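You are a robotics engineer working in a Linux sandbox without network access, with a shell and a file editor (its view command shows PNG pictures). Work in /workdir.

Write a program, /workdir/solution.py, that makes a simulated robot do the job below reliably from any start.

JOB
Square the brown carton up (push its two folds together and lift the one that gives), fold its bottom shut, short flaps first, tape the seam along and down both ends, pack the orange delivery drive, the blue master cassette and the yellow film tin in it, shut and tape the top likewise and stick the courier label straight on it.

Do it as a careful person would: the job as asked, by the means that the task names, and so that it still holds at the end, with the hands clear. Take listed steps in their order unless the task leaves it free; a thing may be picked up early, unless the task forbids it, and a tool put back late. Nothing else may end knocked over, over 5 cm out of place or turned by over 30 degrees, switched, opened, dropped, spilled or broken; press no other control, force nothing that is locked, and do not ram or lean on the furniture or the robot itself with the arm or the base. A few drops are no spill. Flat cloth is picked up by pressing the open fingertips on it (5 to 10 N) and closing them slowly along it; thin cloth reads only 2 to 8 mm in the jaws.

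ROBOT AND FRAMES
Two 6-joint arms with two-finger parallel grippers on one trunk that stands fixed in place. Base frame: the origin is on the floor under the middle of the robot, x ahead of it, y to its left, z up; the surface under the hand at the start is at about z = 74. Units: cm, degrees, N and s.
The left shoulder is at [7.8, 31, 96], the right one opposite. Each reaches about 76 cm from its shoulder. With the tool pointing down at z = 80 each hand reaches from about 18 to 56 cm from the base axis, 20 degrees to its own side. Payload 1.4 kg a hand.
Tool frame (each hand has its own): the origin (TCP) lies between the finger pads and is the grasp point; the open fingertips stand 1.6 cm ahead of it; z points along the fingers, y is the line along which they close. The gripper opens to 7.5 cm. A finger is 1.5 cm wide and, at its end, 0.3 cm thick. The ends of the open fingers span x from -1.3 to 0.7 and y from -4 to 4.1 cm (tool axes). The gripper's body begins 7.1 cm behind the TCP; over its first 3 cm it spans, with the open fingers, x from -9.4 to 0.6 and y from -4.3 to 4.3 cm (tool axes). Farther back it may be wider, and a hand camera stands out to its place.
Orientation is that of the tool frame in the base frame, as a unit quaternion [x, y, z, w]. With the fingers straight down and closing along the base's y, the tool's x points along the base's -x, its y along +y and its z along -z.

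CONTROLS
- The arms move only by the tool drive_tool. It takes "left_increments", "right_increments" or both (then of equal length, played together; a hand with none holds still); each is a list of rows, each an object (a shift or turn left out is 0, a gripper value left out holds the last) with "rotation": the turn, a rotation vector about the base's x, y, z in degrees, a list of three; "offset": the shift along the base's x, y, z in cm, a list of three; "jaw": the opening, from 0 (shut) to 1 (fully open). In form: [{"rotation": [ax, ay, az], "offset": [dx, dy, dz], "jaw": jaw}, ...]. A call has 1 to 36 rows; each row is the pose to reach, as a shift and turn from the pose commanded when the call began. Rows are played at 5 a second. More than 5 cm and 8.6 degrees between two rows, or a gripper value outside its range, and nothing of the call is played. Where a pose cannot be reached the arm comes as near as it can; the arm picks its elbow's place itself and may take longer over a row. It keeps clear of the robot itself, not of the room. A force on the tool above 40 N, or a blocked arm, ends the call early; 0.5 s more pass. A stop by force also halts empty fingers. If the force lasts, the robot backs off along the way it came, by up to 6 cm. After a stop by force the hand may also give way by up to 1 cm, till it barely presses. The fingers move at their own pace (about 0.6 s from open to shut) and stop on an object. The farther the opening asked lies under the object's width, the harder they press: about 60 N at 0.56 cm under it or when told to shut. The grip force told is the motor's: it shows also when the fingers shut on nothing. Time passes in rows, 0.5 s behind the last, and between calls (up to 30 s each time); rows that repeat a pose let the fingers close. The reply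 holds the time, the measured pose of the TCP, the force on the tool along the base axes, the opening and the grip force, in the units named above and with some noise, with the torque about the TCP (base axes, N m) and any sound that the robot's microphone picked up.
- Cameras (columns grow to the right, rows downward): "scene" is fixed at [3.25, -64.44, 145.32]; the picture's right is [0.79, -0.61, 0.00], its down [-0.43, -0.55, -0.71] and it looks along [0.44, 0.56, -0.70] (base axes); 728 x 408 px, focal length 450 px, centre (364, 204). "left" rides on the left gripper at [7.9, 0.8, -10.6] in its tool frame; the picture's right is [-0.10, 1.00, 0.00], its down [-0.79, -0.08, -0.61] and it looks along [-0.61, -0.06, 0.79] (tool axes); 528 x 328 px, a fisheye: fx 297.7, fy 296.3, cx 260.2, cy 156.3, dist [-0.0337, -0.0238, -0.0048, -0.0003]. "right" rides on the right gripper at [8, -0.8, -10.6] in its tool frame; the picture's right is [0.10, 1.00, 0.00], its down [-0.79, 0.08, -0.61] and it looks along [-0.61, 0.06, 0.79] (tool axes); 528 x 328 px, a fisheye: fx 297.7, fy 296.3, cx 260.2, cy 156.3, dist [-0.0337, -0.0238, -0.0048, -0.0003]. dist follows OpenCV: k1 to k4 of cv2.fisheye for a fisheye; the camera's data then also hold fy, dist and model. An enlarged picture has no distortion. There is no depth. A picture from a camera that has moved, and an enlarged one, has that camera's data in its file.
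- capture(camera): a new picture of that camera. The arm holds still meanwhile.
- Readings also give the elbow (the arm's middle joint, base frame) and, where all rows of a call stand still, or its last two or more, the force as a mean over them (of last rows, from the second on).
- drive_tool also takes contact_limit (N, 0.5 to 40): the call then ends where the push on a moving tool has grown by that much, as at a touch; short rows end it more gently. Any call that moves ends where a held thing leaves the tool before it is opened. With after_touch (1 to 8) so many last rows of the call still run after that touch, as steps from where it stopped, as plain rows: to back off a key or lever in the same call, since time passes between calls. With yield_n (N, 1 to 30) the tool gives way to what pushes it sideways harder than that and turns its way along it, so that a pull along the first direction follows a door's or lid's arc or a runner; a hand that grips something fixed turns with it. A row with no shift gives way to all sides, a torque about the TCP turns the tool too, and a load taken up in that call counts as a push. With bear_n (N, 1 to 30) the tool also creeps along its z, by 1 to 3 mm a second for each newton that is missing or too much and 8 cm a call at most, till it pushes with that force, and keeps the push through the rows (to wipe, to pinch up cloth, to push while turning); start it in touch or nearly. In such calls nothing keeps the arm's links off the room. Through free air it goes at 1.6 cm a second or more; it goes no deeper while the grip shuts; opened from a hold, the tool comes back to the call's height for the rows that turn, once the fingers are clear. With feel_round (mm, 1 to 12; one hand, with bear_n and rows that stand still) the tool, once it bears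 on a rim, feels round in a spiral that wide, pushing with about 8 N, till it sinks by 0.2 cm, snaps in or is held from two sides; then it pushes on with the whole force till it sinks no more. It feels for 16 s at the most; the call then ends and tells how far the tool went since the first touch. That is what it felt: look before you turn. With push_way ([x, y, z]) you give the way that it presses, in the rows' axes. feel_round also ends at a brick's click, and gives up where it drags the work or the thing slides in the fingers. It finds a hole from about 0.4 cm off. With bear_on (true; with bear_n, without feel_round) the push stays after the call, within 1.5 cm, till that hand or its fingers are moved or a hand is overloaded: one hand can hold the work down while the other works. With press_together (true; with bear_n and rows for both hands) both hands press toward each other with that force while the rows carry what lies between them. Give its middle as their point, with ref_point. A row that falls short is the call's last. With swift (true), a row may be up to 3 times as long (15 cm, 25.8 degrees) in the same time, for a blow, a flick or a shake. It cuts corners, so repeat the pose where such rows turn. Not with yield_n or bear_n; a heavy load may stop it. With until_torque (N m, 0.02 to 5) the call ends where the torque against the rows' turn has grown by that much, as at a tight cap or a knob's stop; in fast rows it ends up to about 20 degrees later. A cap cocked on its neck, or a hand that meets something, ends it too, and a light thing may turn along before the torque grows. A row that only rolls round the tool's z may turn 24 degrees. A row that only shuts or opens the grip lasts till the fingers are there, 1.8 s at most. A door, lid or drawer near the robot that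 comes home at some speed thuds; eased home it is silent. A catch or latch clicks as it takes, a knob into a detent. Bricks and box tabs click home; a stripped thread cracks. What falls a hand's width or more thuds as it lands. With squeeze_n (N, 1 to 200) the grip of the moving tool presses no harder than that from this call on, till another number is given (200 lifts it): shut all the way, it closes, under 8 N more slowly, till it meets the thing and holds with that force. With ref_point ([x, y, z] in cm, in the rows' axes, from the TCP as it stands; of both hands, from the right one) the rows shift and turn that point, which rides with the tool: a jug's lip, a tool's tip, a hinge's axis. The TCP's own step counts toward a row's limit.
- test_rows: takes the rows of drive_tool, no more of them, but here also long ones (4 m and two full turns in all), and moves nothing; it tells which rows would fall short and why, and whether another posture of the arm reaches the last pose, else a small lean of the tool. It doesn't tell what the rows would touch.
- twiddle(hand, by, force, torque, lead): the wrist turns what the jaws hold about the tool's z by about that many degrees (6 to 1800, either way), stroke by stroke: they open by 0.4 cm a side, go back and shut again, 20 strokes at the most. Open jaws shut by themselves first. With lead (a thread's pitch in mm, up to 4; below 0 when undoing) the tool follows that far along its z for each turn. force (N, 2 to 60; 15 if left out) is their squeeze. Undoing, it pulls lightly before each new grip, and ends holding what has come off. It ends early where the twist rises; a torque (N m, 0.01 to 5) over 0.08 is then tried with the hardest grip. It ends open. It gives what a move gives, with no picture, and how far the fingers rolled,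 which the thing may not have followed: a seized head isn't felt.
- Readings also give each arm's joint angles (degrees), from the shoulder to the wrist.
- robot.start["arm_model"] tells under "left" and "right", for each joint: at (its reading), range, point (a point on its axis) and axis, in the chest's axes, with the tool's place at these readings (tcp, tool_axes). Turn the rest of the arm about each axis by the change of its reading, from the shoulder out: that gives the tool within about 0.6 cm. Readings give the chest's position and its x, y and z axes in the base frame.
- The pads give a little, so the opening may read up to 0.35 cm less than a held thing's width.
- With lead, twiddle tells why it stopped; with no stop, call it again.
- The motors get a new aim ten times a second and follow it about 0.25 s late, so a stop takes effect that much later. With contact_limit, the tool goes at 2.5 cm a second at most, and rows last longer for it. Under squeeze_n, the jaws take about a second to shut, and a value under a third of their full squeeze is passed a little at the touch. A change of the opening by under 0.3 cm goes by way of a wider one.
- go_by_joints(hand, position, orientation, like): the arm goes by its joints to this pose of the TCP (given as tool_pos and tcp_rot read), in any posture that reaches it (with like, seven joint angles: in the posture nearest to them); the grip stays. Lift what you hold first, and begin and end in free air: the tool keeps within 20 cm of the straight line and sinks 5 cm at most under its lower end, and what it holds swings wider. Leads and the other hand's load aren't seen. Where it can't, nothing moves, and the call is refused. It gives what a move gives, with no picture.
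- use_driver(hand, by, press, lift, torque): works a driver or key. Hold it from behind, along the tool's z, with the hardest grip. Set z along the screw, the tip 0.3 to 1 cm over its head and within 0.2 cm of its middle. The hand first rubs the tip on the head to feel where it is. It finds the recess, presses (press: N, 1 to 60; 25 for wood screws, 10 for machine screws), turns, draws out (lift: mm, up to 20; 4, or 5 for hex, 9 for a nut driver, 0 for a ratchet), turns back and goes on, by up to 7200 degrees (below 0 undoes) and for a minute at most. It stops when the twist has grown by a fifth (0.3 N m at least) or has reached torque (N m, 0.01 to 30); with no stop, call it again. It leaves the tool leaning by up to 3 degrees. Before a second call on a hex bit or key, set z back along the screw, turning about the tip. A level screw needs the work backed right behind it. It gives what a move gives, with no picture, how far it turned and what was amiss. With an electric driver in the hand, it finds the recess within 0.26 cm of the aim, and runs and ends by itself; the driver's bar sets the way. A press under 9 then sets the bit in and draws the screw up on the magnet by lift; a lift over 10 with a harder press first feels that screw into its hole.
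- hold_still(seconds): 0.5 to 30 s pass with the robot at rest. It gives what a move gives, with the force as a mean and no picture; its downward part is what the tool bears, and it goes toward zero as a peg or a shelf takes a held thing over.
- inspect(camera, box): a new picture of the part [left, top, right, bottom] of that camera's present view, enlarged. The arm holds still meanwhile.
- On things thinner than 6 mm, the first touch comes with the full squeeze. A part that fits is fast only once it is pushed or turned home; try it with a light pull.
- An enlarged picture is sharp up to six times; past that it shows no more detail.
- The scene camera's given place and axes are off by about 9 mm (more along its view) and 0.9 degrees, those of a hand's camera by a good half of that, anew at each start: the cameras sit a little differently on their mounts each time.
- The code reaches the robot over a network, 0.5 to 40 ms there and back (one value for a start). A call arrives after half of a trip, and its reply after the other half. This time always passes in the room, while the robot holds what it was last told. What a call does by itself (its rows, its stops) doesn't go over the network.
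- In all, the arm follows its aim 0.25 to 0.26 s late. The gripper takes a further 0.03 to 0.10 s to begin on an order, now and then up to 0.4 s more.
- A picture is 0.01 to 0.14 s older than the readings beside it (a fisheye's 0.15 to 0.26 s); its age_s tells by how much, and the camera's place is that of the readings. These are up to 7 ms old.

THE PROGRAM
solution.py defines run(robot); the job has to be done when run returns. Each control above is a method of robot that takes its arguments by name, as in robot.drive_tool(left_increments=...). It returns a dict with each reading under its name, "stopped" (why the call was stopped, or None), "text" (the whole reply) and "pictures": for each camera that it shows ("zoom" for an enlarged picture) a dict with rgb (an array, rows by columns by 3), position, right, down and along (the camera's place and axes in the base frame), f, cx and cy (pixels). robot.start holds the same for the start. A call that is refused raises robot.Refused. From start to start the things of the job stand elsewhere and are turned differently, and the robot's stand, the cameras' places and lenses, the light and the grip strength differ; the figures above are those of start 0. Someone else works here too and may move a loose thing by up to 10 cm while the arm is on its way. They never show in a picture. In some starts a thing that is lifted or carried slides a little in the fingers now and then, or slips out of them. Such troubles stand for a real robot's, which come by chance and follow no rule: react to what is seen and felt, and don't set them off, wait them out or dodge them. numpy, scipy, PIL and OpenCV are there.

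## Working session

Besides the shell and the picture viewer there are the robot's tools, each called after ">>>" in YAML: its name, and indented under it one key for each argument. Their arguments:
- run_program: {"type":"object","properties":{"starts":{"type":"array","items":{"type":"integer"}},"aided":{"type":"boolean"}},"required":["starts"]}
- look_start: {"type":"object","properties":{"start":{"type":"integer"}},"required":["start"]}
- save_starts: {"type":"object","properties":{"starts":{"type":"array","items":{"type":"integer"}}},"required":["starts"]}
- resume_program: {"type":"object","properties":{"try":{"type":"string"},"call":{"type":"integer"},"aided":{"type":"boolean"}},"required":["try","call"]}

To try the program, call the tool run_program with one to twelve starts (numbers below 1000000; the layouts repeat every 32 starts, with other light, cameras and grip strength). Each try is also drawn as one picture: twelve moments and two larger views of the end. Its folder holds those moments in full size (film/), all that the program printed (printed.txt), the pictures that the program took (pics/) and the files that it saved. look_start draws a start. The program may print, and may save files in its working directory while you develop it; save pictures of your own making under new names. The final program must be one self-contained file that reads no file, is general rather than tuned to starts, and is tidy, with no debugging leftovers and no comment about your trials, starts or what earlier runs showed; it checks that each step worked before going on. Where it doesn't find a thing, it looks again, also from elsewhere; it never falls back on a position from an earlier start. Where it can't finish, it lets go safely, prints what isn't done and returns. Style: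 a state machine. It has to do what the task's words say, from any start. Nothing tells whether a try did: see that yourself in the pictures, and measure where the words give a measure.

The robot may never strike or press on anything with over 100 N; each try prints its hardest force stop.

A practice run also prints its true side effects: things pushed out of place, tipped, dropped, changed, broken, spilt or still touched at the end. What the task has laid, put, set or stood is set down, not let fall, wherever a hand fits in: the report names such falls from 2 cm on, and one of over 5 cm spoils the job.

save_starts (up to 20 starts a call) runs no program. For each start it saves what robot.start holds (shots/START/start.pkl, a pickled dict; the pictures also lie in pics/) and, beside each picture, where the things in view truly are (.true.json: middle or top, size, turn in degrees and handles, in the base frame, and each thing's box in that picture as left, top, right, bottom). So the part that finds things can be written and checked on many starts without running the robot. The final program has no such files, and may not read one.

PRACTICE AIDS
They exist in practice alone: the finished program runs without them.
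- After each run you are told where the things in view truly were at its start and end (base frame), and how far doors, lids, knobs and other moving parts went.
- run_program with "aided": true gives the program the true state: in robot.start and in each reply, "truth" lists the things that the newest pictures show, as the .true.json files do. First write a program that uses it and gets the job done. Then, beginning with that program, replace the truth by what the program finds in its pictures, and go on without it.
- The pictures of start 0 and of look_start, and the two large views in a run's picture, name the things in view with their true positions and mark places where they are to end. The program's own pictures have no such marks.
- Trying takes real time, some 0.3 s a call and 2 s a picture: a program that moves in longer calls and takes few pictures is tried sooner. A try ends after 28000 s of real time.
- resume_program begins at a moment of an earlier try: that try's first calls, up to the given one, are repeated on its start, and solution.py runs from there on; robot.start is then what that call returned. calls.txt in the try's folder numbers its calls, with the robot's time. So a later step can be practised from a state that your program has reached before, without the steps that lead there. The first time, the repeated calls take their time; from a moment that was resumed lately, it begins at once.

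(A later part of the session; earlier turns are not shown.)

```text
start 227: the program ran to its end; ended at 853 s after 594 calls; force stops 0; side effects: none; picture: runs/086_start227/film.png
truly, at the start (base frame, cm): brown carton middle [37.7, -13.8, 74.2], turned -84.0 degrees; orange delivery drive middle [43.4, 7.9, 75.0], turned -42.0 degrees; brown carton inside top [33.5, -14.2, 80.8], turned -84.0 degrees; blue master cassette middle [49.4, 21.2, 74.8], turned -108.0 degrees; yellow film tin middle [61.1, -10.7, 75.0], turned -32.0 degrees; courier label middle [58.8, 19.6, 81.5], turned -76.0 degrees; brown carton left bottom flap middle [29.6, -11.1, 74.8], turned to 0.0 degrees (shut 90.0, open 0.0); brown carton front bottom flap middle [29.6, -14.7, 74.2], turned to 0.0 degrees (shut 90.0, open 0.0); brown carton left wall middle [37.3, -10.3, 74.8], turned to 2.0 degrees (shut 90.0, open 0.0); brown carton back bottom flap middle [31.1, -27.6, 75.0], turned to 0.0 degrees (shut 90.0, open 0.0); brown carton left top flap middle [45.0, -9.4, 74.8], turned to 0.0 degrees (shut 90.0, open 0.0); brown carton back wall middle [39.1, -26.7, 75.0], turned to 178.0 degrees (shut 90.0, open 0.0); brown carton front top flap middle [45.8, -12.8, 74.2], turned to 0.0 degrees (shut 90.0, open 0.0); brown carton right bottom flap middle [31.8, -31.0, 74.4], turned to -0.0 degrees (shut 90.0, open 0.0); brown carton right wall middle [39.5, -30.2, 74.4], turned to 2.0 degrees (shut 90.0, open 0.0); brown carton back top flap middle [47.2, -25.8, 75.0], turned to 0.0 degrees (shut 90.0, open 0.0)
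truly, at the end (base frame, cm): brown carton middle [41.0, -10.2, 79.0], turned 156.0 degrees; courier label middle [44.9, -4.1, 84.0], turned -113.0 degrees; red tape gun middle [48.8, -43.4, 76.9], turned 13.0 degrees; brown carton front top flap middle [42.3, -7.2, 83.8], turned to 90.3 degrees (shut 90.0, open 0.0); yellow t-shirt middle [52.8, 56.3, 77.2], its own corners (two of the hem, then the upper outer ends) [[50.4, 53.6, 74.1], [51.4, 59.4, 74.1], [49.9, 65.4, 74.1], [57.4, 51.6, 74.1]], the middle of its top edge [54.0, 58.0, 79.8], 20% lying open; brown carton right top flap middle [37.4, -1.3, 83.4], turned to 90.0 degrees (shut 90.0, open 0.0); label feeder middle [62.0, 20.4, 77.7], turned -76.0 degrees; brown carton left wall middle [53.0, -8.2, 79.0], turned to 89.1 degrees (shut 90.0, open 0.0); brown carton right wall middle [34.3, 0.1, 79.0], turned to 89.1 degrees (shut 90.0, open 0.0); brown carton back top flap middle [44.9, -0.9, 83.8], turned to 90.3 degrees (shut 90.0, open 0.0); brown carton back wall middle [46.2, 2.1, 79.0], turned to 90.9 degrees (shut 90.0, open 0.0)
truly, parts that move: brown carton left bottom flap turns from 90 (shut) to 0 (open) degrees: 0 at the start, 0 to 158.1 on the way, 89.8 at the end; brown carton front bottom flap turns from 90 (shut) to 0 (open) degrees: 0 at the start, -2.9 to 90.6 on the way, 90 at the end; brown carton left wall turns from 90 (shut) to 0 (open) degrees: 2 at the start, 2 to 113.2 on the way, 89.1 at the end; brown carton back bottom flap turns from 90 (shut) to 0 (open) degrees: 0 at the start, -1.7 to 90.7 on the way, 90 at the end; brown carton left top flap turns from 90 (shut) to 0 (open) degrees: 0 at the start, 0 to 156.4 on the way, 90 at the end; brown carton back wall turns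 from 90 (shut) to 0 (open) degrees: 178 at the start, 66.8 to 178 on the way, 90.9 at the end; brown carton front top flap turns from 90 (shut) to 0 (open) degrees: 0 at the start, -1.7 to 90.4 on the way, 90.3 at the end; brown carton right bottom flap turns from 90 (shut) to 0 (open) degrees: -0 at the start, -0 to 159.7 on the way, 89.7 at the end

start 228: the program ran to its end; ended at 857 s after 604 calls; force stops 0; side effects: none; picture: runs/086_start228/film.png
truly, at the start (base frame, cm): brown carton middle [46.0, -0.9, 74.2], turned -86.0 degrees; orange delivery drive middle [39.8, 16.9, 75.0], turned -102.0 degrees; brown carton inside top [41.8, -1.2, 80.8], turned -86.0 degrees; blue master cassette middle [61.8, 4.5, 74.8], turned -85.0 degrees; yellow film tin middle [60.2, 14.8, 75.0], turned -172.0 degrees; courier label middle [68.3, 21.5, 81.5], turned -88.0 degrees; brown carton back bottom flap middle [38.8, -14.4, 75.0], turned to 0.0 degrees (shut 90.0, open 0.0); brown carton front bottom flap middle [37.8, -1.5, 74.2], turned to 0.0 degrees (shut 90.0, open 0.0); brown carton left bottom flap middle [38.0, 2.0, 74.8], turned to 0.0 degrees (shut 90.0, open 0.0); brown carton back wall middle [46.9, -13.8, 75.0], turned to 178.0 degrees (shut 90.0, open 0.0); brown carton left wall middle [45.7, 2.6, 74.8], turned to 2.0 degrees (shut 90.0, open 0.0); brown carton back top flap middle [55.0, -13.2, 75.0], turned to 0.0 degrees (shut 90.0, open 0.0); brown carton front top flap middle [54.1, -0.3, 74.2], turned to 0.0 degrees (shut 90.0, open 0.0); brown carton left top flap middle [53.4, 3.2, 74.8], turned to 0.0 degrees (shut 90.0, open 0.0); red tape gun middle [53.1, -40.4, 76.9], turned 4.0 degrees
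truly, at the end (base frame, cm): brown carton middle [42.1, -10.6, 79.0], turned 157.0 degrees; courier label middle [46.0, -4.6, 84.0], turned -113.0 degrees; red tape gun middle [53.2, -40.9, 76.9], turned 5.0 degrees; brown carton front top flap middle [43.4, -7.6, 83.8], turned to 90.2 degrees (shut 90.0, open 0.0); brown carton right top flap middle [38.3, -1.7, 83.4], turned to 89.9 degrees (shut 90.0, open 0.0); brown carton front bottom flap middle [43.4, -7.6, 74.2], turned to 90.0 degrees (shut 90.0, open 0.0); brown carton left wall middle [54.0, -8.5, 79.0], turned to 88.9 degrees (shut 90.0, open 0.0); brown carton back top flap middle [45.9, -1.3, 83.8], turned to 90.3 degrees (shut 90.0, open 0.0); brown carton right wall middle [35.3, -0.4, 79.0], turned to 88.9 degrees (shut 90.0, open 0.0); yellow t-shirt middle [57.8, 61.3, 77.2], its own corners (two of the hem, then the upper outer ends) [[55.4, 58.6, 74.1], [56.4, 64.4, 74.1], [54.9, 70.4, 74.1], [62.4, 56.6, 74.1]], the middle of its top edge [59.0, 63.0, 79.8], 20% lying open; brown carton back wall middle [47.2, 1.7, 79.0], turned to 91.0 degrees (shut 90.0, open 0.0)
truly, parts that move: brown carton back bottom flap turns from 90 (shut) to 0 (open) degrees: 0 at the start, -1.9 to 90.6 on the way, 90 at the end; brown carton front bottom flap turns from 90 (shut) to 0 (open) degrees: 0 at the start, -1.9 to 90.6 on the way, 90 at the end; brown carton left bottom flap turns from 90 (shut) to 0 (open) degrees: 0 at the start, 0 to 158.7 on the way, 89.8 at the end; brown carton back wall turns from 90 (shut) to 0 (open) degrees: 178 at the start, 68 to 178 on the way, 91 at the end; brown carton left wall turns from 90 (shut) to 0 (open) degrees: 2 at the start, 2 to 112 on the way, 88.9 at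 the end; brown carton back top flap turns from 90 (shut) to 0 (open) degrees: 0 at the start, -1.7 to 90.4 on the way, 90.3 at the end; brown carton front top flap turns from 90 (shut) to 0 (open) degrees: 0 at the start, -1.5 to 90.4 on the way, 90.2 at the end; brown carton left top flap turns from 90 (shut) to 0 (open) degrees: 0 at the start, 0 to 156.8 on the way, 89.9 at the end

start 229: the program ran to its end; ended at 828 s after 609 calls; force stops 0; side effects: none; picture: runs/086_start229/film.png
truly, at the start (base frame, cm): orange delivery drive middle [38.9, 9.4, 75.0], turned 58.0 degrees; brown carton inside top [47.9, -6.2, 80.8], turned -93.0 degrees; blue master cassette middle [40.5, 21.5, 74.8], turned -37.0 degrees; yellow film tin middle [53.3, 9.1, 75.0], turned 163.0 degrees; courier label middle [62.1, 20.7, 81.5], turned -57.0 degrees; brown carton back bottom flap middle [43.3, -19.0, 75.0], turned to 0.0 degrees (shut 90.0, open 0.0); brown carton right bottom flap middle [43.5, -22.5, 74.4], turned to -0.0 degrees (shut 90.0, open 0.0); brown carton front bottom flap middle [44.0, -6.0, 74.2], turned to 0.0 degrees (shut 90.0, open 0.0); brown carton left bottom flap middle [44.6, -2.5, 74.8], turned to 0.0 degrees (shut 90.0, open 0.0); brown carton back wall middle [51.4, -19.4, 75.0], turned to 178.0 degrees (shut 90.0, open 0.0); brown carton left wall middle [52.3, -2.9, 74.8], turned to 2.0 degrees (shut 90.0, open 0.0); label feeder middle [64.8, 22.5, 77.7], turned -57.0 degrees; red tape gun middle [48.1, -37.0, 76.9], turned 1.0 degrees; brown carton back top flap middle [59.6, -19.8, 75.0], turned to 0.0 degrees (shut 90.0, open 0.0); brown carton front top flap middle [60.3, -6.9, 74.2], turned to 0.0 degrees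 (shut 90.0, open 0.0); brown carton left top flap middle [60.1, -3.3, 74.8], turned to 0.0 degrees (shut 90.0, open 0.0)
truly, at the end (base frame, cm): brown carton middle [40.8, -10.0, 79.0], turned 154.0 degrees; courier label middle [44.7, -4.4, 84.0], turned -116.0 degrees; red tape gun middle [48.4, -37.4, 76.9], turned 1.0 degrees; brown carton front top flap middle [42.2, -7.0, 83.8], turned to 90.3 degrees (shut 90.0, open 0.0); brown carton front bottom flap middle [42.2, -7.0, 74.2], turned to 90.0 degrees (shut 90.0, open 0.0); yellow t-shirt middle [52.8, 61.3, 77.2], its own corners (two of the hem, then the upper outer ends) [[50.4, 58.6, 74.1], [51.4, 64.4, 74.1], [49.9, 70.4, 74.1], [57.4, 56.6, 74.1]], the middle of its top edge [54.0, 63.0, 79.8], 20% lying open; brown carton right top flap middle [37.3, -0.7, 83.3], turned to 91.5 degrees (shut 90.0, open 0.0); brown carton left wall middle [52.6, -8.4, 79.0], turned to 87.0 degrees (shut 90.0, open 0.0); brown carton back top flap middle [44.6, -0.7, 83.8], turned to 90.3 degrees (shut 90.0, open 0.0); label feeder middle [64.8, 22.5, 77.7], turned -57.0 degrees; brown carton right wall middle [34.3, 0.6, 79.0], turned to 87.0 degrees (shut 90.0, open 0.0); brown carton back wall middle [46.1, 2.3, 79.0], turned to 93.0 degrees (shut 90.0, open 0.0)
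truly, parts that move: brown carton back bottom flap turns from 90 (shut) to 0 (open) degrees: 0 at the start, -3.4 to 90.7 on the way, 90.1 at the end; brown carton right bottom flap turns from 90 (shut) to 0 (open) degrees: -0 at the start, -0 to 158.4 on the way, 89.7 at the end; brown carton front bottom flap turns from 90 (shut) to 0 (open) degrees: 0 at the start, -2.3 to 90.7 on the way, 90 at the end; brown carton left bottom flap turns from 90 (shut) to 0 (open) degrees: 0 at the start, 0 to 159.5 on the way, 89.8 at the end; brown carton back wall turns from 90 (shut) to 0 (open) degrees: 178 at the start, 67.9 to 178 on the way, 93 at the end; brown carton left wall turns from 90 (shut) to 0 (open) degrees: 2 at the start, 2 to 112.1 on the way, 87 at the end; brown carton back top flap turns from 90 (shut) to 0 (open) degrees: 0 at the start, -1.4 to 90.4 on the way, 90.3 at the end; brown carton front top flap turns from 90 (shut) to 0 (open) degrees: 0 at the start, -1.5 to 90.4 on the way, 90.3 at the end

start 230: the program ran to its end; ended at 888 s after 617 calls; force stops 0; side effects: none; picture: runs/086_start230/film.png
truly, at the start (base frame, cm): brown carton middle [47.1, -2.8, 74.2], turned -85.0 degrees; orange delivery drive middle [34.3, 20.8, 75.0], turned 9.0 degrees; brown carton inside top [42.9, -3.2, 80.8], turned -85.0 degrees; blue master cassette middle [48.5, 30.5, 74.8], turned 48.0 degrees; yellow film tin middle [45.0, 14.4, 75.0], turned 175.0 degrees; courier label middle [62.4, 26.8, 81.5], turned -116.0 degrees; brown carton front bottom flap middle [39.0, -3.5, 74.2], turned to 0.0 degrees (shut 90.0, open 0.0); brown carton left bottom flap middle [39.1, 0.0, 74.8], turned to 0.0 degrees (shut 90.0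, open 0.0); brown carton back bottom flap middle [40.2, -16.5, 75.0], turned to 0.0 degrees (shut 90.0, open 0.0); brown carton right bottom flap middle [40.9, -19.9, 74.4], turned to -0.0 degrees (shut 90.0, open 0.0); brown carton left wall middle [46.8, 0.7, 74.8], turned to 2.0 degrees (shut 90.0, open 0.0); brown carton back wall middle [48.3, -15.7, 75.0], turned to 178.0 degrees (shut 90.0, open 0.0); brown carton right wall middle [48.6, -19.3, 74.4], turned to 2.0 degrees (shut 90.0, open 0.0); brown carton left top flap middle [54.5, 1.4, 74.8], turned to 0.0 degrees (shut 90.0, open 0.0); brown carton front top flap middle [55.2, -2.1, 74.2], turned to 0.0 degrees (shut 90.0, open 0.0); brown carton back top flap middle [56.4, -15.0, 75.0], turned to 0.0 degrees (shut 90.0, open 0.0)
truly, at the end (base frame, cm): brown carton middle [41.7, -10.1, 79.0], turned 157.0 degrees; courier label middle [45.1, -4.1, 84.0], turned -113.0 degrees; red tape gun middle [50.6, -32.4, 76.9], turned 6.0 degrees; brown carton front top flap middle [42.9, -7.0, 83.8], turned to 90.2 degrees (shut 90.0, open 0.0); brown carton right top flap middle [37.8, -1.1, 83.4], turned to 89.9 degrees (shut 90.0, open 0.0); brown carton left wall middle [53.5, -7.8, 79.0], turned to 88.9 degrees (shut 90.0, open 0.0); label feeder middle [65.4, 25.4, 77.7], turned -116.0 degrees; brown carton back top flap middle [45.3, -0.7, 83.8], turned to 90.3 degrees (shut 90.0, open 0.0); brown carton right wall middle [34.8, 0.1, 79.0], turned to 88.9 degrees (shut 90.0, open 0.0); brown carton back wall middle [46.6, 2.3, 79.0], turned to 91.1 degrees (shut 90.0, open 0.0); yellow t-shirt middle [52.8, 66.3, 77.2], its own corners (two of the hem, then the upper outer ends) [[50.4, 63.6, 74.1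], [51.4, 69.4, 74.1], [49.9, 75.4, 74.1], [57.4, 61.6, 74.1]], the middle of its top edge [54.0, 68.0, 79.8], 20% lying open
truly, parts that move: brown carton front bottom flap turns from 90 (shut) to 0 (open) degrees: 0 at the start, -2 to 90.6 on the way, 90 at the end; brown carton left bottom flap turns from 90 (shut) to 0 (open) degrees: 0 at the start, -0.1 to 159.6 on the way, 89.7 at the end; brown carton back bottom flap turns from 90 (shut) to 0 (open) degrees: 0 at the start, -0.3 to 90.6 on the way, 90 at the end; brown carton right bottom flap turns from 90 (shut) to 0 (open) degrees: -0 at the start, -0 to 158.7 on the way, 89.7 at the end; brown carton left wall turns from 90 (shut) to 0 (open) degrees: 2 at the start, 2 to 111.2 on the way, 88.9 at the end; brown carton back wall turns from 90 (shut) to 0 (open) degrees: 178 at the start, 68.8 to 178 on the way, 91.1 at the end; brown carton right wall turns from 90 (shut) to 0 (open) degrees: 2 at the start, 2 to 111.2 on the way, 88.9 at the end; brown carton left top flap turns from 90 (shut) to 0 (open) degrees: 0 at the start, 0 to 157.3 on the way, 89.9 at the end
square_up: the carton did not open

start 231: the program ran to its end; ended at 1118 s after 778 calls; force stops 0; side effects: none; picture: runs/086_start231/film.png
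truly, at the start (base frame, cm): brown carton middle [38.5, -2.8, 74.2], turned -79.0 degrees; orange delivery drive middle [51.6, 28.0, 75.0], turned -88.0 degrees; brown carton inside top [34.4, -3.6, 80.8], turned -79.0 degrees; blue master cassette middle [37.4, 24.3, 74.8], turned -139.0 degrees; yellow film tin middle [60.0, 6.1, 75.0], turned -176.0 degrees; courier label middle [59.3, 22.2, 81.5], turned -86.0 degrees; brown carton back bottom flap middle [32.9, -17.1, 75.0], turned to 0.0 degrees (shut 90.0, open 0.0); brown carton front bottom flap middle [30.5, -4.3, 74.2], turned to 0.0 degrees (shut 90.0, open 0.0); brown carton back wall middle [40.9, -15.5, 75.0], turned to 178.0 degrees (shut 90.0, open 0.0); brown carton left bottom flap middle [30.2, -0.8, 74.8], turned to 0.0 degrees (shut 90.0, open 0.0); brown carton right bottom flap middle [34.0, -20.4, 74.4], turned to -0.0 degrees (shut 90.0, open 0.0); brown carton left wall middle [37.8, 0.7, 74.8], turned to 2.0 degrees (shut 90.0, open 0.0); brown carton right wall middle [41.6, -19.0, 74.4], turned to 2.0 degrees (shut 90.0, open 0.0); brown carton back top flap middle [48.9, -14.0, 75.0], turned to 0.0 degrees (shut 90.0, open 0.0); brown carton front top flap middle [46.5, -1.2, 74.2], turned to 0.0 degrees (shut 90.0, open 0.0); brown carton left top flap middle [45.4, 2.1, 74.8], turned to 0.0 degrees (shut 90.0, open 0.0)
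truly, at the end (base frame, cm): brown carton middle [41.6, -11.4, 79.0], turned 155.0 degrees; courier label middle [45.7, -5.6, 84.0], turned -115.0 degrees; red tape gun middle [49.5, -36.3, 76.9], turned 4.0 degrees; brown carton front top flap middle [43.0, -8.4, 83.8], turned to 90.3 degrees (shut 90.0, open 0.0); brown carton left top flap middle [50.5, -8.3, 83.4], turned to 90.0 degrees (shut 90.0, open 0.0); brown carton right top flap middle [38.1, -2.3, 83.4], turned to 90.0 degrees (shut 90.0, open 0.0); label feeder middle [62.6, 22.4, 77.7], turned -86.0 degrees; brown carton left wall middle [53.5, -9.6, 79.0], turned to 88.7 degrees (shut 90.0, open 0.0); brown carton back top flap middle [45.6, -2.2, 83.8], turned to 90.2 degrees (shut 90.0, open 0.0); brown carton right wall middle [35.1, -0.9, 79.0], turned to 88.7 degrees (shut 90.0, open 0.0); brown carton back wall middle [47.1, 0.8, 79.0], turned to 91.3 degrees (shut 90.0, open 0.0); yellow t-shirt middle [52.8, 66.3, 77.2], its own corners (two of the hem, then the upper outer ends) [[50.4, 63.6, 74.1], [51.4, 69.4, 74.1], [49.9, 75.4, 74.1], [57.4, 61.6, 74.1]], the middle of its top edge [54.0, 68.0, 79.8], 20% lying open
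truly, parts that move: brown carton back bottom flap turns from 90 (shut) to 0 (open) degrees: 0 at the start, -4.4 to 90.7 on the way, 90 at the end; brown carton front bottom flap turns from 90 (shut) to 0 (open) degrees: 0 at the start, -2.6 to 90.7 on the way, 90 at the end; brown carton back wall turns from 90 (shut) to 0 (open) degrees: 178 at the start, 67.4 to 178 on the way, 91.3 at the end; brown carton left bottom flap turns from 90 (shut) to 0 (open) degrees: 0 at the start, 0 to 158.2 on the way, 89.8 at the end; brown carton right bottom flap turns from 90 (shut) to 0 (open) degrees: -0 at the start, -0 to 158.6 on the way, 89.8 at the end; brown carton left wall turns from 90 (shut) to 0 (open) degrees: 2 at the start, 2 to 112.6 on the way, 88.7 at the end; brown carton right wall turns from 90 (shut) to 0 (open) degrees: 2 at the start, 2 to 112.6 on the way, 88.7 at the end; brown carton back top flap turns from 90 (shut) to 0 (open) degrees: 0 at the start, -1.8 to 90.4 on the way, 90.2 at the end
tape: stopped in row 1 (right hand): the held thing left the tool; the commanded pose is now the measured one
tape: the tape gun's roller does not show over the seam

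start 232: the program ran to its end; ended at 1275 s after 881 calls; force stops 0; side effects: none; picture: runs/086_start232/film.png
truly, at the start (base frame, cm): brown carton middle [50.8, -12.1, 74.2], turned -113.0 degrees; orange delivery drive middle [47.9, 9.6, 75.0], turned -103.0 degrees; brown carton inside top [46.9, -10.5, 80.8], turned -113.0 degrees; blue master cassette middle [60.4, 19.3, 74.8], turned 157.0 degrees; yellow film tin middle [70.9, -5.2, 75.0], turned -121.0 degrees; courier label middle [76.5, 15.0, 81.5], turned -113.0 degrees; brown carton back bottom flap middle [38.2, -21.0, 75.0], turned to 0.0 degrees (shut 90.0, open 0.0); brown carton right bottom flap middle [37.2, -24.3, 74.4], turned to -0.0 degrees (shut 90.0, open 0.0); brown carton front bottom flap middle [43.3, -9.0, 74.2], turned to 0.0 degrees (shut 90.0, open 0.0); brown carton left bottom flap middle [45.0, -5.9, 74.8], turned to 0.0 degrees (shut 90.0, open 0.0); brown carton back wall middle [45.7, -24.1, 75.0], turned to 178.0 degrees (shut 90.0, open 0.0); brown carton right wall middle [44.4, -27.4, 74.4], turned to 2.0 degrees (shut 90.0, open 0.0); brown carton left wall middle [52.1, -8.9, 74.8], turned to 2.0 degrees (shut 90.0, open 0.0); brown carton back top flap middle [53.2, -27.3, 75.0], turned to 0.0 degrees (shut 90.0, open 0.0); brown carton right top flap middle [51.5, -30.4, 74.4], turned to -0.0 degrees (shut 90.0, open 0.0); brown carton front top flap middle [58.3, -15.3, 74.2], turned to 0.0 degrees (shut 90.0, open 0.0)
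truly, at the end (base frame, cm): brown carton middle [44.8, -4.7, 79.0], turned 142.0 degrees; courier label middle [76.5, 15.0, 81.5], turned -113.0 degrees; brown carton front top flap middle [44.8, -4.7, 87.1], turned to 1.4 degrees (shut 90.0, open 0.0); brown carton right top flap middle [43.4, 5.0, 83.5], turned to 87.9 degrees (shut 90.0, open 0.0); brown carton back top flap middle [51.2, 4.1, 86.1], turned to 46.8 degrees (shut 90.0, open 0.0); brown carton right wall middle [40.7, 7.0, 79.0], turned to 88.0 degrees (shut 90.0, open 0.0); brown carton left top flap middle [54.1, -3.7, 83.4], turned to 90.5 degrees (shut 90.0, open 0.0); brown carton back wall middle [52.7, 6.0, 79.0], turned to 92.0 degrees (shut 90.0, open 0.0); brown carton left wall middle [56.8, -5.6, 79.0], turned to 88.0 degrees (shut 90.0, open 0.0); red tape gun middle [58.8, -50.6, 76.9], turned 39.0 degrees
truly, parts that move: brown carton back bottom flap turns from 90 (shut) to 0 (open) degrees: 0 at the start, -2.2 to 90.7 on the way, 89.9 at the end; brown carton right bottom flap turns from 90 (shut) to 0 (open) degrees: -0 at the start, -0 to 158.3 on the way, 89.6 at the end; brown carton front bottom flap turns from 90 (shut) to 0 (open) degrees: 0 at the start, -5.5 to 90.7 on the way, 90.3 at the end; brown carton left bottom flap turns from 90 (shut) to 0 (open) degrees: 0 at the start, 0 to 159.2 on the way, 89.6 at the end; brown carton back wall turns from 90 (shut) to 0 (open) degrees: 178 at the start, 66.7 to 178 on the way, 92 at the end; brown carton right wall turns from 90 (shut) to 0 (open) degrees: 2 at the start, 2 to 113.3 on the way, 88 at the end; brown carton left wall turns from 90 (shut) to 0 (open) degrees: 2 at the start, 2 to 113.3 on the way, 88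 at the end; brown carton back top flap turns from 90 (shut) to 0 (open) degrees: 0 at the start, -1.2 to 90.4 on the way, 46.8 at the end
long_flaps: a flap did not fold
long_flaps: a flap did not fold
long_flaps: a flap did not fold
long_flaps: a flap did not fold
long_flaps: a flap did not fold
long_flaps: a flap did not fold
Not done: long_flaps and the steps after it.

start 233: the program ran to its end; ended at 853 s after 603 calls; force stops 0; side effects: none; picture: runs/086_start233/film.png
truly, at the start (base frame, cm): orange delivery drive middle [35.0, 22.5, 75.0], turned -117.0 degrees; brown carton inside top [45.0, -4.2, 80.8], turned -92.0 degrees; blue master cassette middle [48.9, 22.3, 74.8], turned -39.0 degrees; yellow film tin middle [45.8, 11.6, 75.0], turned -80.0 degrees; courier label middle [61.9, 17.4, 81.5], turned -53.0 degrees; brown carton front bottom flap middle [41.1, -4.1, 74.2], turned to 0.0 degrees (shut 90.0, open 0.0); brown carton back bottom flap middle [40.6, -17.1, 75.0], turned to 0.0 degrees (shut 90.0, open 0.0); brown carton left bottom flap middle [41.6, -0.6, 74.8], turned to 0.0 degrees (shut 90.0, open 0.0); brown carton right bottom flap middle [40.9, -20.6, 74.4], turned to -0.0 degrees (shut 90.0, open 0.0); brown carton left wall middle [49.3, -0.9, 74.8], turned to 2.0 degrees (shut 90.0, open 0.0); brown carton back wall middle [48.8, -17.4, 75.0], turned to 178.0 degrees (shut 90.0, open 0.0); brown carton right wall middle [48.6, -20.9, 74.4], turned to 2.0 degrees (shut 90.0, open 0.0); brown carton left top flap middle [57.1, -1.2, 74.8], turned to 0.0 degrees (shut 90.0, open 0.0); brown carton front top flap middle [57.3, -4.7, 74.2], turned to 0.0 degrees (shut 90.0, open 0.0); brown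 carton back top flap middle [56.9, -17.7, 75.0], turned to 0.0 degrees (shut 90.0, open 0.0); brown carton right top flap middle [56.4, -21.2, 74.4], turned to -0.0 degrees (shut 90.0, open 0.0)
truly, at the end (base frame, cm): brown carton middle [46.6, 2.1, 79.0], turned -26.0 degrees; courier label middle [45.0, -4.6, 84.0], turned -115.0 degrees; red tape gun middle [47.2, -39.1, 76.9], turned 2.0 degrees; brown carton back wall middle [41.4, -10.2, 79.0], turned to 93.0 degrees (shut 90.0, open 0.0); brown carton back top flap middle [42.9, -7.2, 83.8], turned to 90.1 degrees (shut 90.0, open 0.0); brown carton right top flap middle [50.2, -7.2, 83.4], turned to 90.0 degrees (shut 90.0, open 0.0); yellow t-shirt middle [52.8, 61.3, 77.2], its own corners (two of the hem, then the upper outer ends) [[50.4, 58.6, 74.1], [51.4, 64.4, 74.1], [49.9, 70.4, 74.1], [57.4, 56.6, 74.1]], the middle of its top edge [54.0, 63.0, 79.8], 20% lying open; brown carton left top flap middle [37.9, -0.9, 83.4], turned to 90.0 degrees (shut 90.0, open 0.0); brown carton back bottom flap middle [42.9, -7.2, 74.2], turned to 90.0 degrees (shut 90.0, open 0.0); brown carton right wall middle [53.2, -8.5, 79.0], turned to 87.0 degrees (shut 90.0, open 0.0); brown carton front top flap middle [45.2, -0.9, 83.8], turned to 90.3 degrees (shut 90.0, open 0.0); brown carton left wall middle [34.9, 0.4, 79.0], turned to 87.0 degrees (shut 90.0, open 0.0); label feeder middle [64.5, 19.4, 77.7], turned -53.0 degrees
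truly, parts that move: brown carton front bottom flap turns from 90 (shut) to 0 (open) degrees: 0 at the start, -2.8 to 90.6 on the way, 90 at the end; brown carton back bottom flap turns from 90 (shut) to 0 (open) degrees: 0 at the start, -2 to 90.7 on the way, 90 at the end; brown carton left bottom flap turns from 90 (shut) to 0 (open) degrees: 0 at the start, 0 to 158.5 on the way, 90.1 at the end; brown carton right bottom flap turns from 90 (shut) to 0 (open) degrees: -0 at the start, -0 to 159 on the way, 89.8 at the end; brown carton left wall turns from 90 (shut) to 0 (open) degrees: 2 at the start, 2 to 110.8 on the way, 87 at the end; brown carton back wall turns from 90 (shut) to 0 (open) degrees: 178 at the start, 69.2 to 178 on the way, 93 at the end; brown carton right wall turns from 90 (shut) to 0 (open) degrees: 2 at the start, 2 to 110.8 on the way, 87 at the end; brown carton left top flap turns from 90 (shut) to 0 (open) degrees: 0 at the start, 0 to 159.6 on the way, 90 at the end

start 234: the program ran to its end; ended at 839 s after 579 calls; force stops 0; side effects: none; picture: runs/086_start234/film.png
truly, at the start (base frame, cm): brown carton middle [42.6, -16.1, 74.2], turned -70.0 degrees; orange delivery drive middle [39.6, 14.1, 75.0], turned -82.0 degrees; brown carton inside top [38.6, -17.5, 80.8], turned -70.0 degrees; blue master cassette middle [52.8, 25.6, 74.8], turned -83.0 degrees; yellow film tin middle [35.1, 1.7, 75.0], turned 42.0 degrees; courier label middle [56.1, 7.6, 81.5], turned -92.0 degrees; brown carton left bottom flap middle [34.1, -15.4, 74.8], turned to 0.0 degrees (shut 90.0, open 0.0); brown carton front bottom flap middle [34.9, -18.8, 74.2], turned to 0.0 degrees (shut 90.0, open 0.0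); brown carton left wall middle [41.4, -12.8, 74.8], turned to 2.0 degrees (shut 90.0, open 0.0); brown carton back bottom flap middle [39.3, -31.0, 75.0], turned to 0.0 degrees (shut 90.0, open 0.0); brown carton back wall middle [46.9, -28.3, 75.0], turned to 178.0 degrees (shut 90.0, open 0.0); brown carton right bottom flap middle [40.8, -34.2, 74.4], turned to -0.0 degrees (shut 90.0, open 0.0); brown carton left top flap middle [48.7, -10.2, 74.8], turned to 0.0 degrees (shut 90.0, open 0.0); brown carton front top flap middle [50.2, -13.3, 74.2], turned to 0.0 degrees (shut 90.0, open 0.0); brown carton back top flap middle [54.6, -25.6, 75.0], turned to 0.0 degrees (shut 90.0, open 0.0); brown carton right top flap middle [55.4, -29.0, 74.4], turned to -0.0 degrees (shut 90.0, open 0.0)
truly, at the end (base frame, cm): brown carton middle [46.4, 1.7, 79.0], turned -26.0 degrees; courier label middle [44.8, -5.0, 84.0], turned -119.0 degrees; red tape gun middle [46.4, -45.8, 76.9], turned 0.0 degrees; brown carton back wall middle [41.1, -10.6, 79.0], turned to 93.0 degrees (shut 90.0, open 0.0); brown carton back top flap middle [42.6, -7.6, 83.8], turned to 90.2 degrees (shut 90.0, open 0.0); yellow t-shirt middle [52.8, 56.3, 77.2], its own corners (two of the hem, then the upper outer ends) [[50.4, 53.6, 74.1], [51.4, 59.4, 74.1], [49.9, 65.4, 74.1], [57.4, 51.6, 74.1]], the middle of its top edge [54.0, 58.0, 79.8], 20% lying open; brown carton left top flap middle [37.6, -1.3, 83.4], turned to 90.0 degrees (shut 90.0, open 0.0); brown carton back bottom flap middle [42.6, -7.6, 74.2], turned to 90.0 degrees (shut 90.0, open 0.0); brown carton right wall middle [52.9, -8.8, 79.0], turned to 87.0 degrees (shut 90.0, open 0.0); brown carton front top flap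 middle [44.9, -1.2, 83.8], turned to 90.3 degrees (shut 90.0, open 0.0); brown carton left wall middle [34.6, 0.0, 79.0], turned to 87.0 degrees (shut 90.0, open 0.0); label feeder middle [59.5, 7.4, 77.7], turned -92.0 degrees; carton leaflet middle [74.9, -25.4, 87.3], turned -94.0 degrees
truly, parts that move: brown carton left bottom flap turns from 90 (shut) to 0 (open) degrees: 0 at the start, 0 to 159 on the way, 90 at the end; brown carton front bottom flap turns from 90 (shut) to 0 (open) degrees: 0 at the start, -3.2 to 90.5 on the way, 90.1 at the end; brown carton left wall turns from 90 (shut) to 0 (open) degrees: 2 at the start, 2 to 111.9 on the way, 87 at the end; brown carton back bottom flap turns from 90 (shut) to 0 (open) degrees: 0 at the start, -2.1 to 90.6 on the way, 90 at the end; brown carton back wall turns from 90 (shut) to 0 (open) degrees: 178 at the start, 68.1 to 178 on the way, 93 at the end; brown carton right bottom flap turns from 90 (shut) to 0 (open) degrees: -0 at the start, -0 to 158.1 on the way, 89.8 at the end; brown carton left top flap turns from 90 (shut) to 0 (open) degrees: 0 at the start, 0 to 159.5 on the way, 90 at the end; brown carton front top flap turns from 90 (shut) to 0 (open) degrees: 0 at the start, -2 to 90.4 on the way, 90.3 at the end

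start 235: the program ran to its end; ended at 871 s after 629 calls; force stops 0; side effects: none; picture: runs/086_start235/film.png
truly, at the start (base frame, cm): brown carton middle [41.5, -15.3, 74.2], turned -105.0 degrees; orange delivery drive middle [35.2, 14.0, 75.0], turned -151.0 degrees; brown carton inside top [37.5, -14.3, 80.8], turned -105.0 degrees; blue master cassette middle [47.7, 6.1, 74.8], turned -114.0 degrees; yellow film tin middle [41.0, 24.3, 75.0], turned -63.0 degrees; courier label middle [62.8, 13.0, 81.5], turned -50.0 degrees; brown carton left bottom flap middle [34.9, -10.0, 74.8], turned to 0.0 degrees (shut 90.0, open 0.0); brown carton front bottom flap middle [33.7, -13.3, 74.2], turned to 0.0 degrees (shut 90.0, open 0.0); brown carton left wall middle [42.4, -11.9, 74.8], turned to 2.0 degrees (shut 90.0, open 0.0); brown carton back bottom flap middle [30.4, -25.8, 75.0], turned to 0.0 degrees (shut 90.0, open 0.0); brown carton back wall middle [38.3, -27.9, 75.0], turned to 178.0 degrees (shut 90.0, open 0.0); brown carton right bottom flap middle [29.9, -29.3, 74.4], turned to -0.0 degrees (shut 90.0, open 0.0); brown carton left top flap middle [49.9, -13.9, 74.8], turned to 0.0 degrees (shut 90.0, open 0.0); brown carton front top flap middle [49.4, -17.4, 74.2], turned to 0.0 degrees (shut 90.0, open 0.0); brown carton right wall middle [37.4, -31.3, 74.4], turned to 2.0 degrees (shut 90.0, open 0.0); brown carton back top flap middle [46.1, -29.9, 75.0], turned to 0.0 degrees (shut 90.0, open 0.0)
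truly, at the end (base frame, cm): brown carton middle [41.8, -9.2, 79.0], turned 156.0 degrees; courier label middle [45.8, -3.5, 84.0], turned -113.0 degrees; red tape gun middle [49.7, -43.1, 76.9], turned 8.0 degrees; brown carton front top flap middle [43.2, -6.2, 83.8], turned to 90.3 degrees (shut 90.0, open 0.0); yellow t-shirt middle [52.8, 56.3, 77.2], its own corners (two of the hem, then the upper outer ends) [[50.4, 53.6, 74.1], [51.4, 59.4, 74.1], [49.9, 65.4, 74.1], [57.4, 51.6, 74.1]], the middle of its top edge [54.0, 58.0, 79.8], 20% lying open; brown carton left top flap middle [50.7, -5.9, 83.4], turned to 89.9 degrees (shut 90.0, open 0.0); brown carton right top flap middle [38.2, -0.3, 83.4], turned to 89.9 degrees (shut 90.0, open 0.0); brown carton front bottom flap middle [43.2, -6.2, 74.2], turned to 90.0 degrees (shut 90.0, open 0.0); brown carton left wall middle [53.8, -7.2, 79.0], turned to 89.1 degrees (shut 90.0, open 0.0); brown carton right wall middle [35.1, 1.0, 79.0], turned to 89.1 degrees (shut 90.0, open 0.0); brown carton back top flap middle [45.7, 0.0, 83.8], turned to 90.3 degrees (shut 90.0, open 0.0); brown carton back wall middle [47.1, 3.1, 79.0], turned to 90.9 degrees (shut 90.0, open 0.0); label feeder middle [65.3, 15.0, 77.7], turned -50.0 degrees
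truly, parts that move: brown carton left bottom flap turns from 90 (shut) to 0 (open) degrees: 0 at the start, 0 to 158 on the way, 89.8 at the end; brown carton front bottom flap turns from 90 (shut) to 0 (open) degrees: 0 at the start, -3.7 to 90.6 on the way, 90 at the end; brown carton left wall turns from 90 (shut) to 0 (open) degrees: 2 at the start, 2 to 113.4 on the way, 89.1 at the end; brown carton back bottom flap turns from 90 (shut) to 0 (open) degrees: 0 at the start, -2.2 to 90.6 on the way, 90.3 at the end; brown carton back wall turns from 90 (shut) to 0 (open) degrees: 178 at the start, 66.6 to 178 on the way, 90.9 at the end; brown carton right bottom flap turns from 90 (shut) to 0 (open) degrees: -0 at the start, -0 to 160.9 on the way, 89.7 at the end; brown carton left top flap turns from 90 (shut) to 0 (open) degrees: 0 at the start, 0 to 157.6 on the way, 89.9 at the end; brown carton front top flap turns from 90 (shut) to 0 (open) degrees: 0 at the start, -1.5 to 90.4 on the way, 90.3 at the end
square_up: the carton did not open
```

```bash
cd /workdir; ls runs/086_start232 runs/086_start232/film; ls runs/086_start232/pics | tail -60 | tr '\n' ' '
```

```text
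runs/086_start232:
calls.txt
film
film.png
pics
printed.txt
solution.py

runs/086_start232/film:
00_0s.png
01_89s.png
02_200s.png
03_421s.png
04_562s.png
05_715s.png
06_908s.png
07_978s.png
08_1056s.png
09_1146s.png
10_1216s.png
11_1275s.png
802_left.json 802_left.png 803_right.json 803_right.png 805_scene.json 805_scene.png 816_left.json 816_left.png 817_right.json 817_right.png 819_scene.json 819_scene.png 835_left.json 835_left.png 836_right.json 836_right.png 838_scene.json 838_scene.png 842_left.json 842_left.png 843_right.json 843_right.png 845_scene.json 845_scene.png 856_left.json 856_left.png 857_right.json 857_right.png 859_scene.json 859_scene.png 867_left.json 867_left.png 868_right.json 868_right.png 870_scene.json 870_scene.png 881_left.json 881_left.png 882_right.json 882_right.png 884_scene.json 884_scene.png 895_left.json 895_left.png 896_right.json 896_right.png 898_scene.json 898_scene.png 915_left.json 915_left.png 916_right.json 916_right.png 918_scene.json 918_scene.png 922_left.json 922_left.png 923_right.json 923_right.png 925_scene.json 925_scene.png 
```

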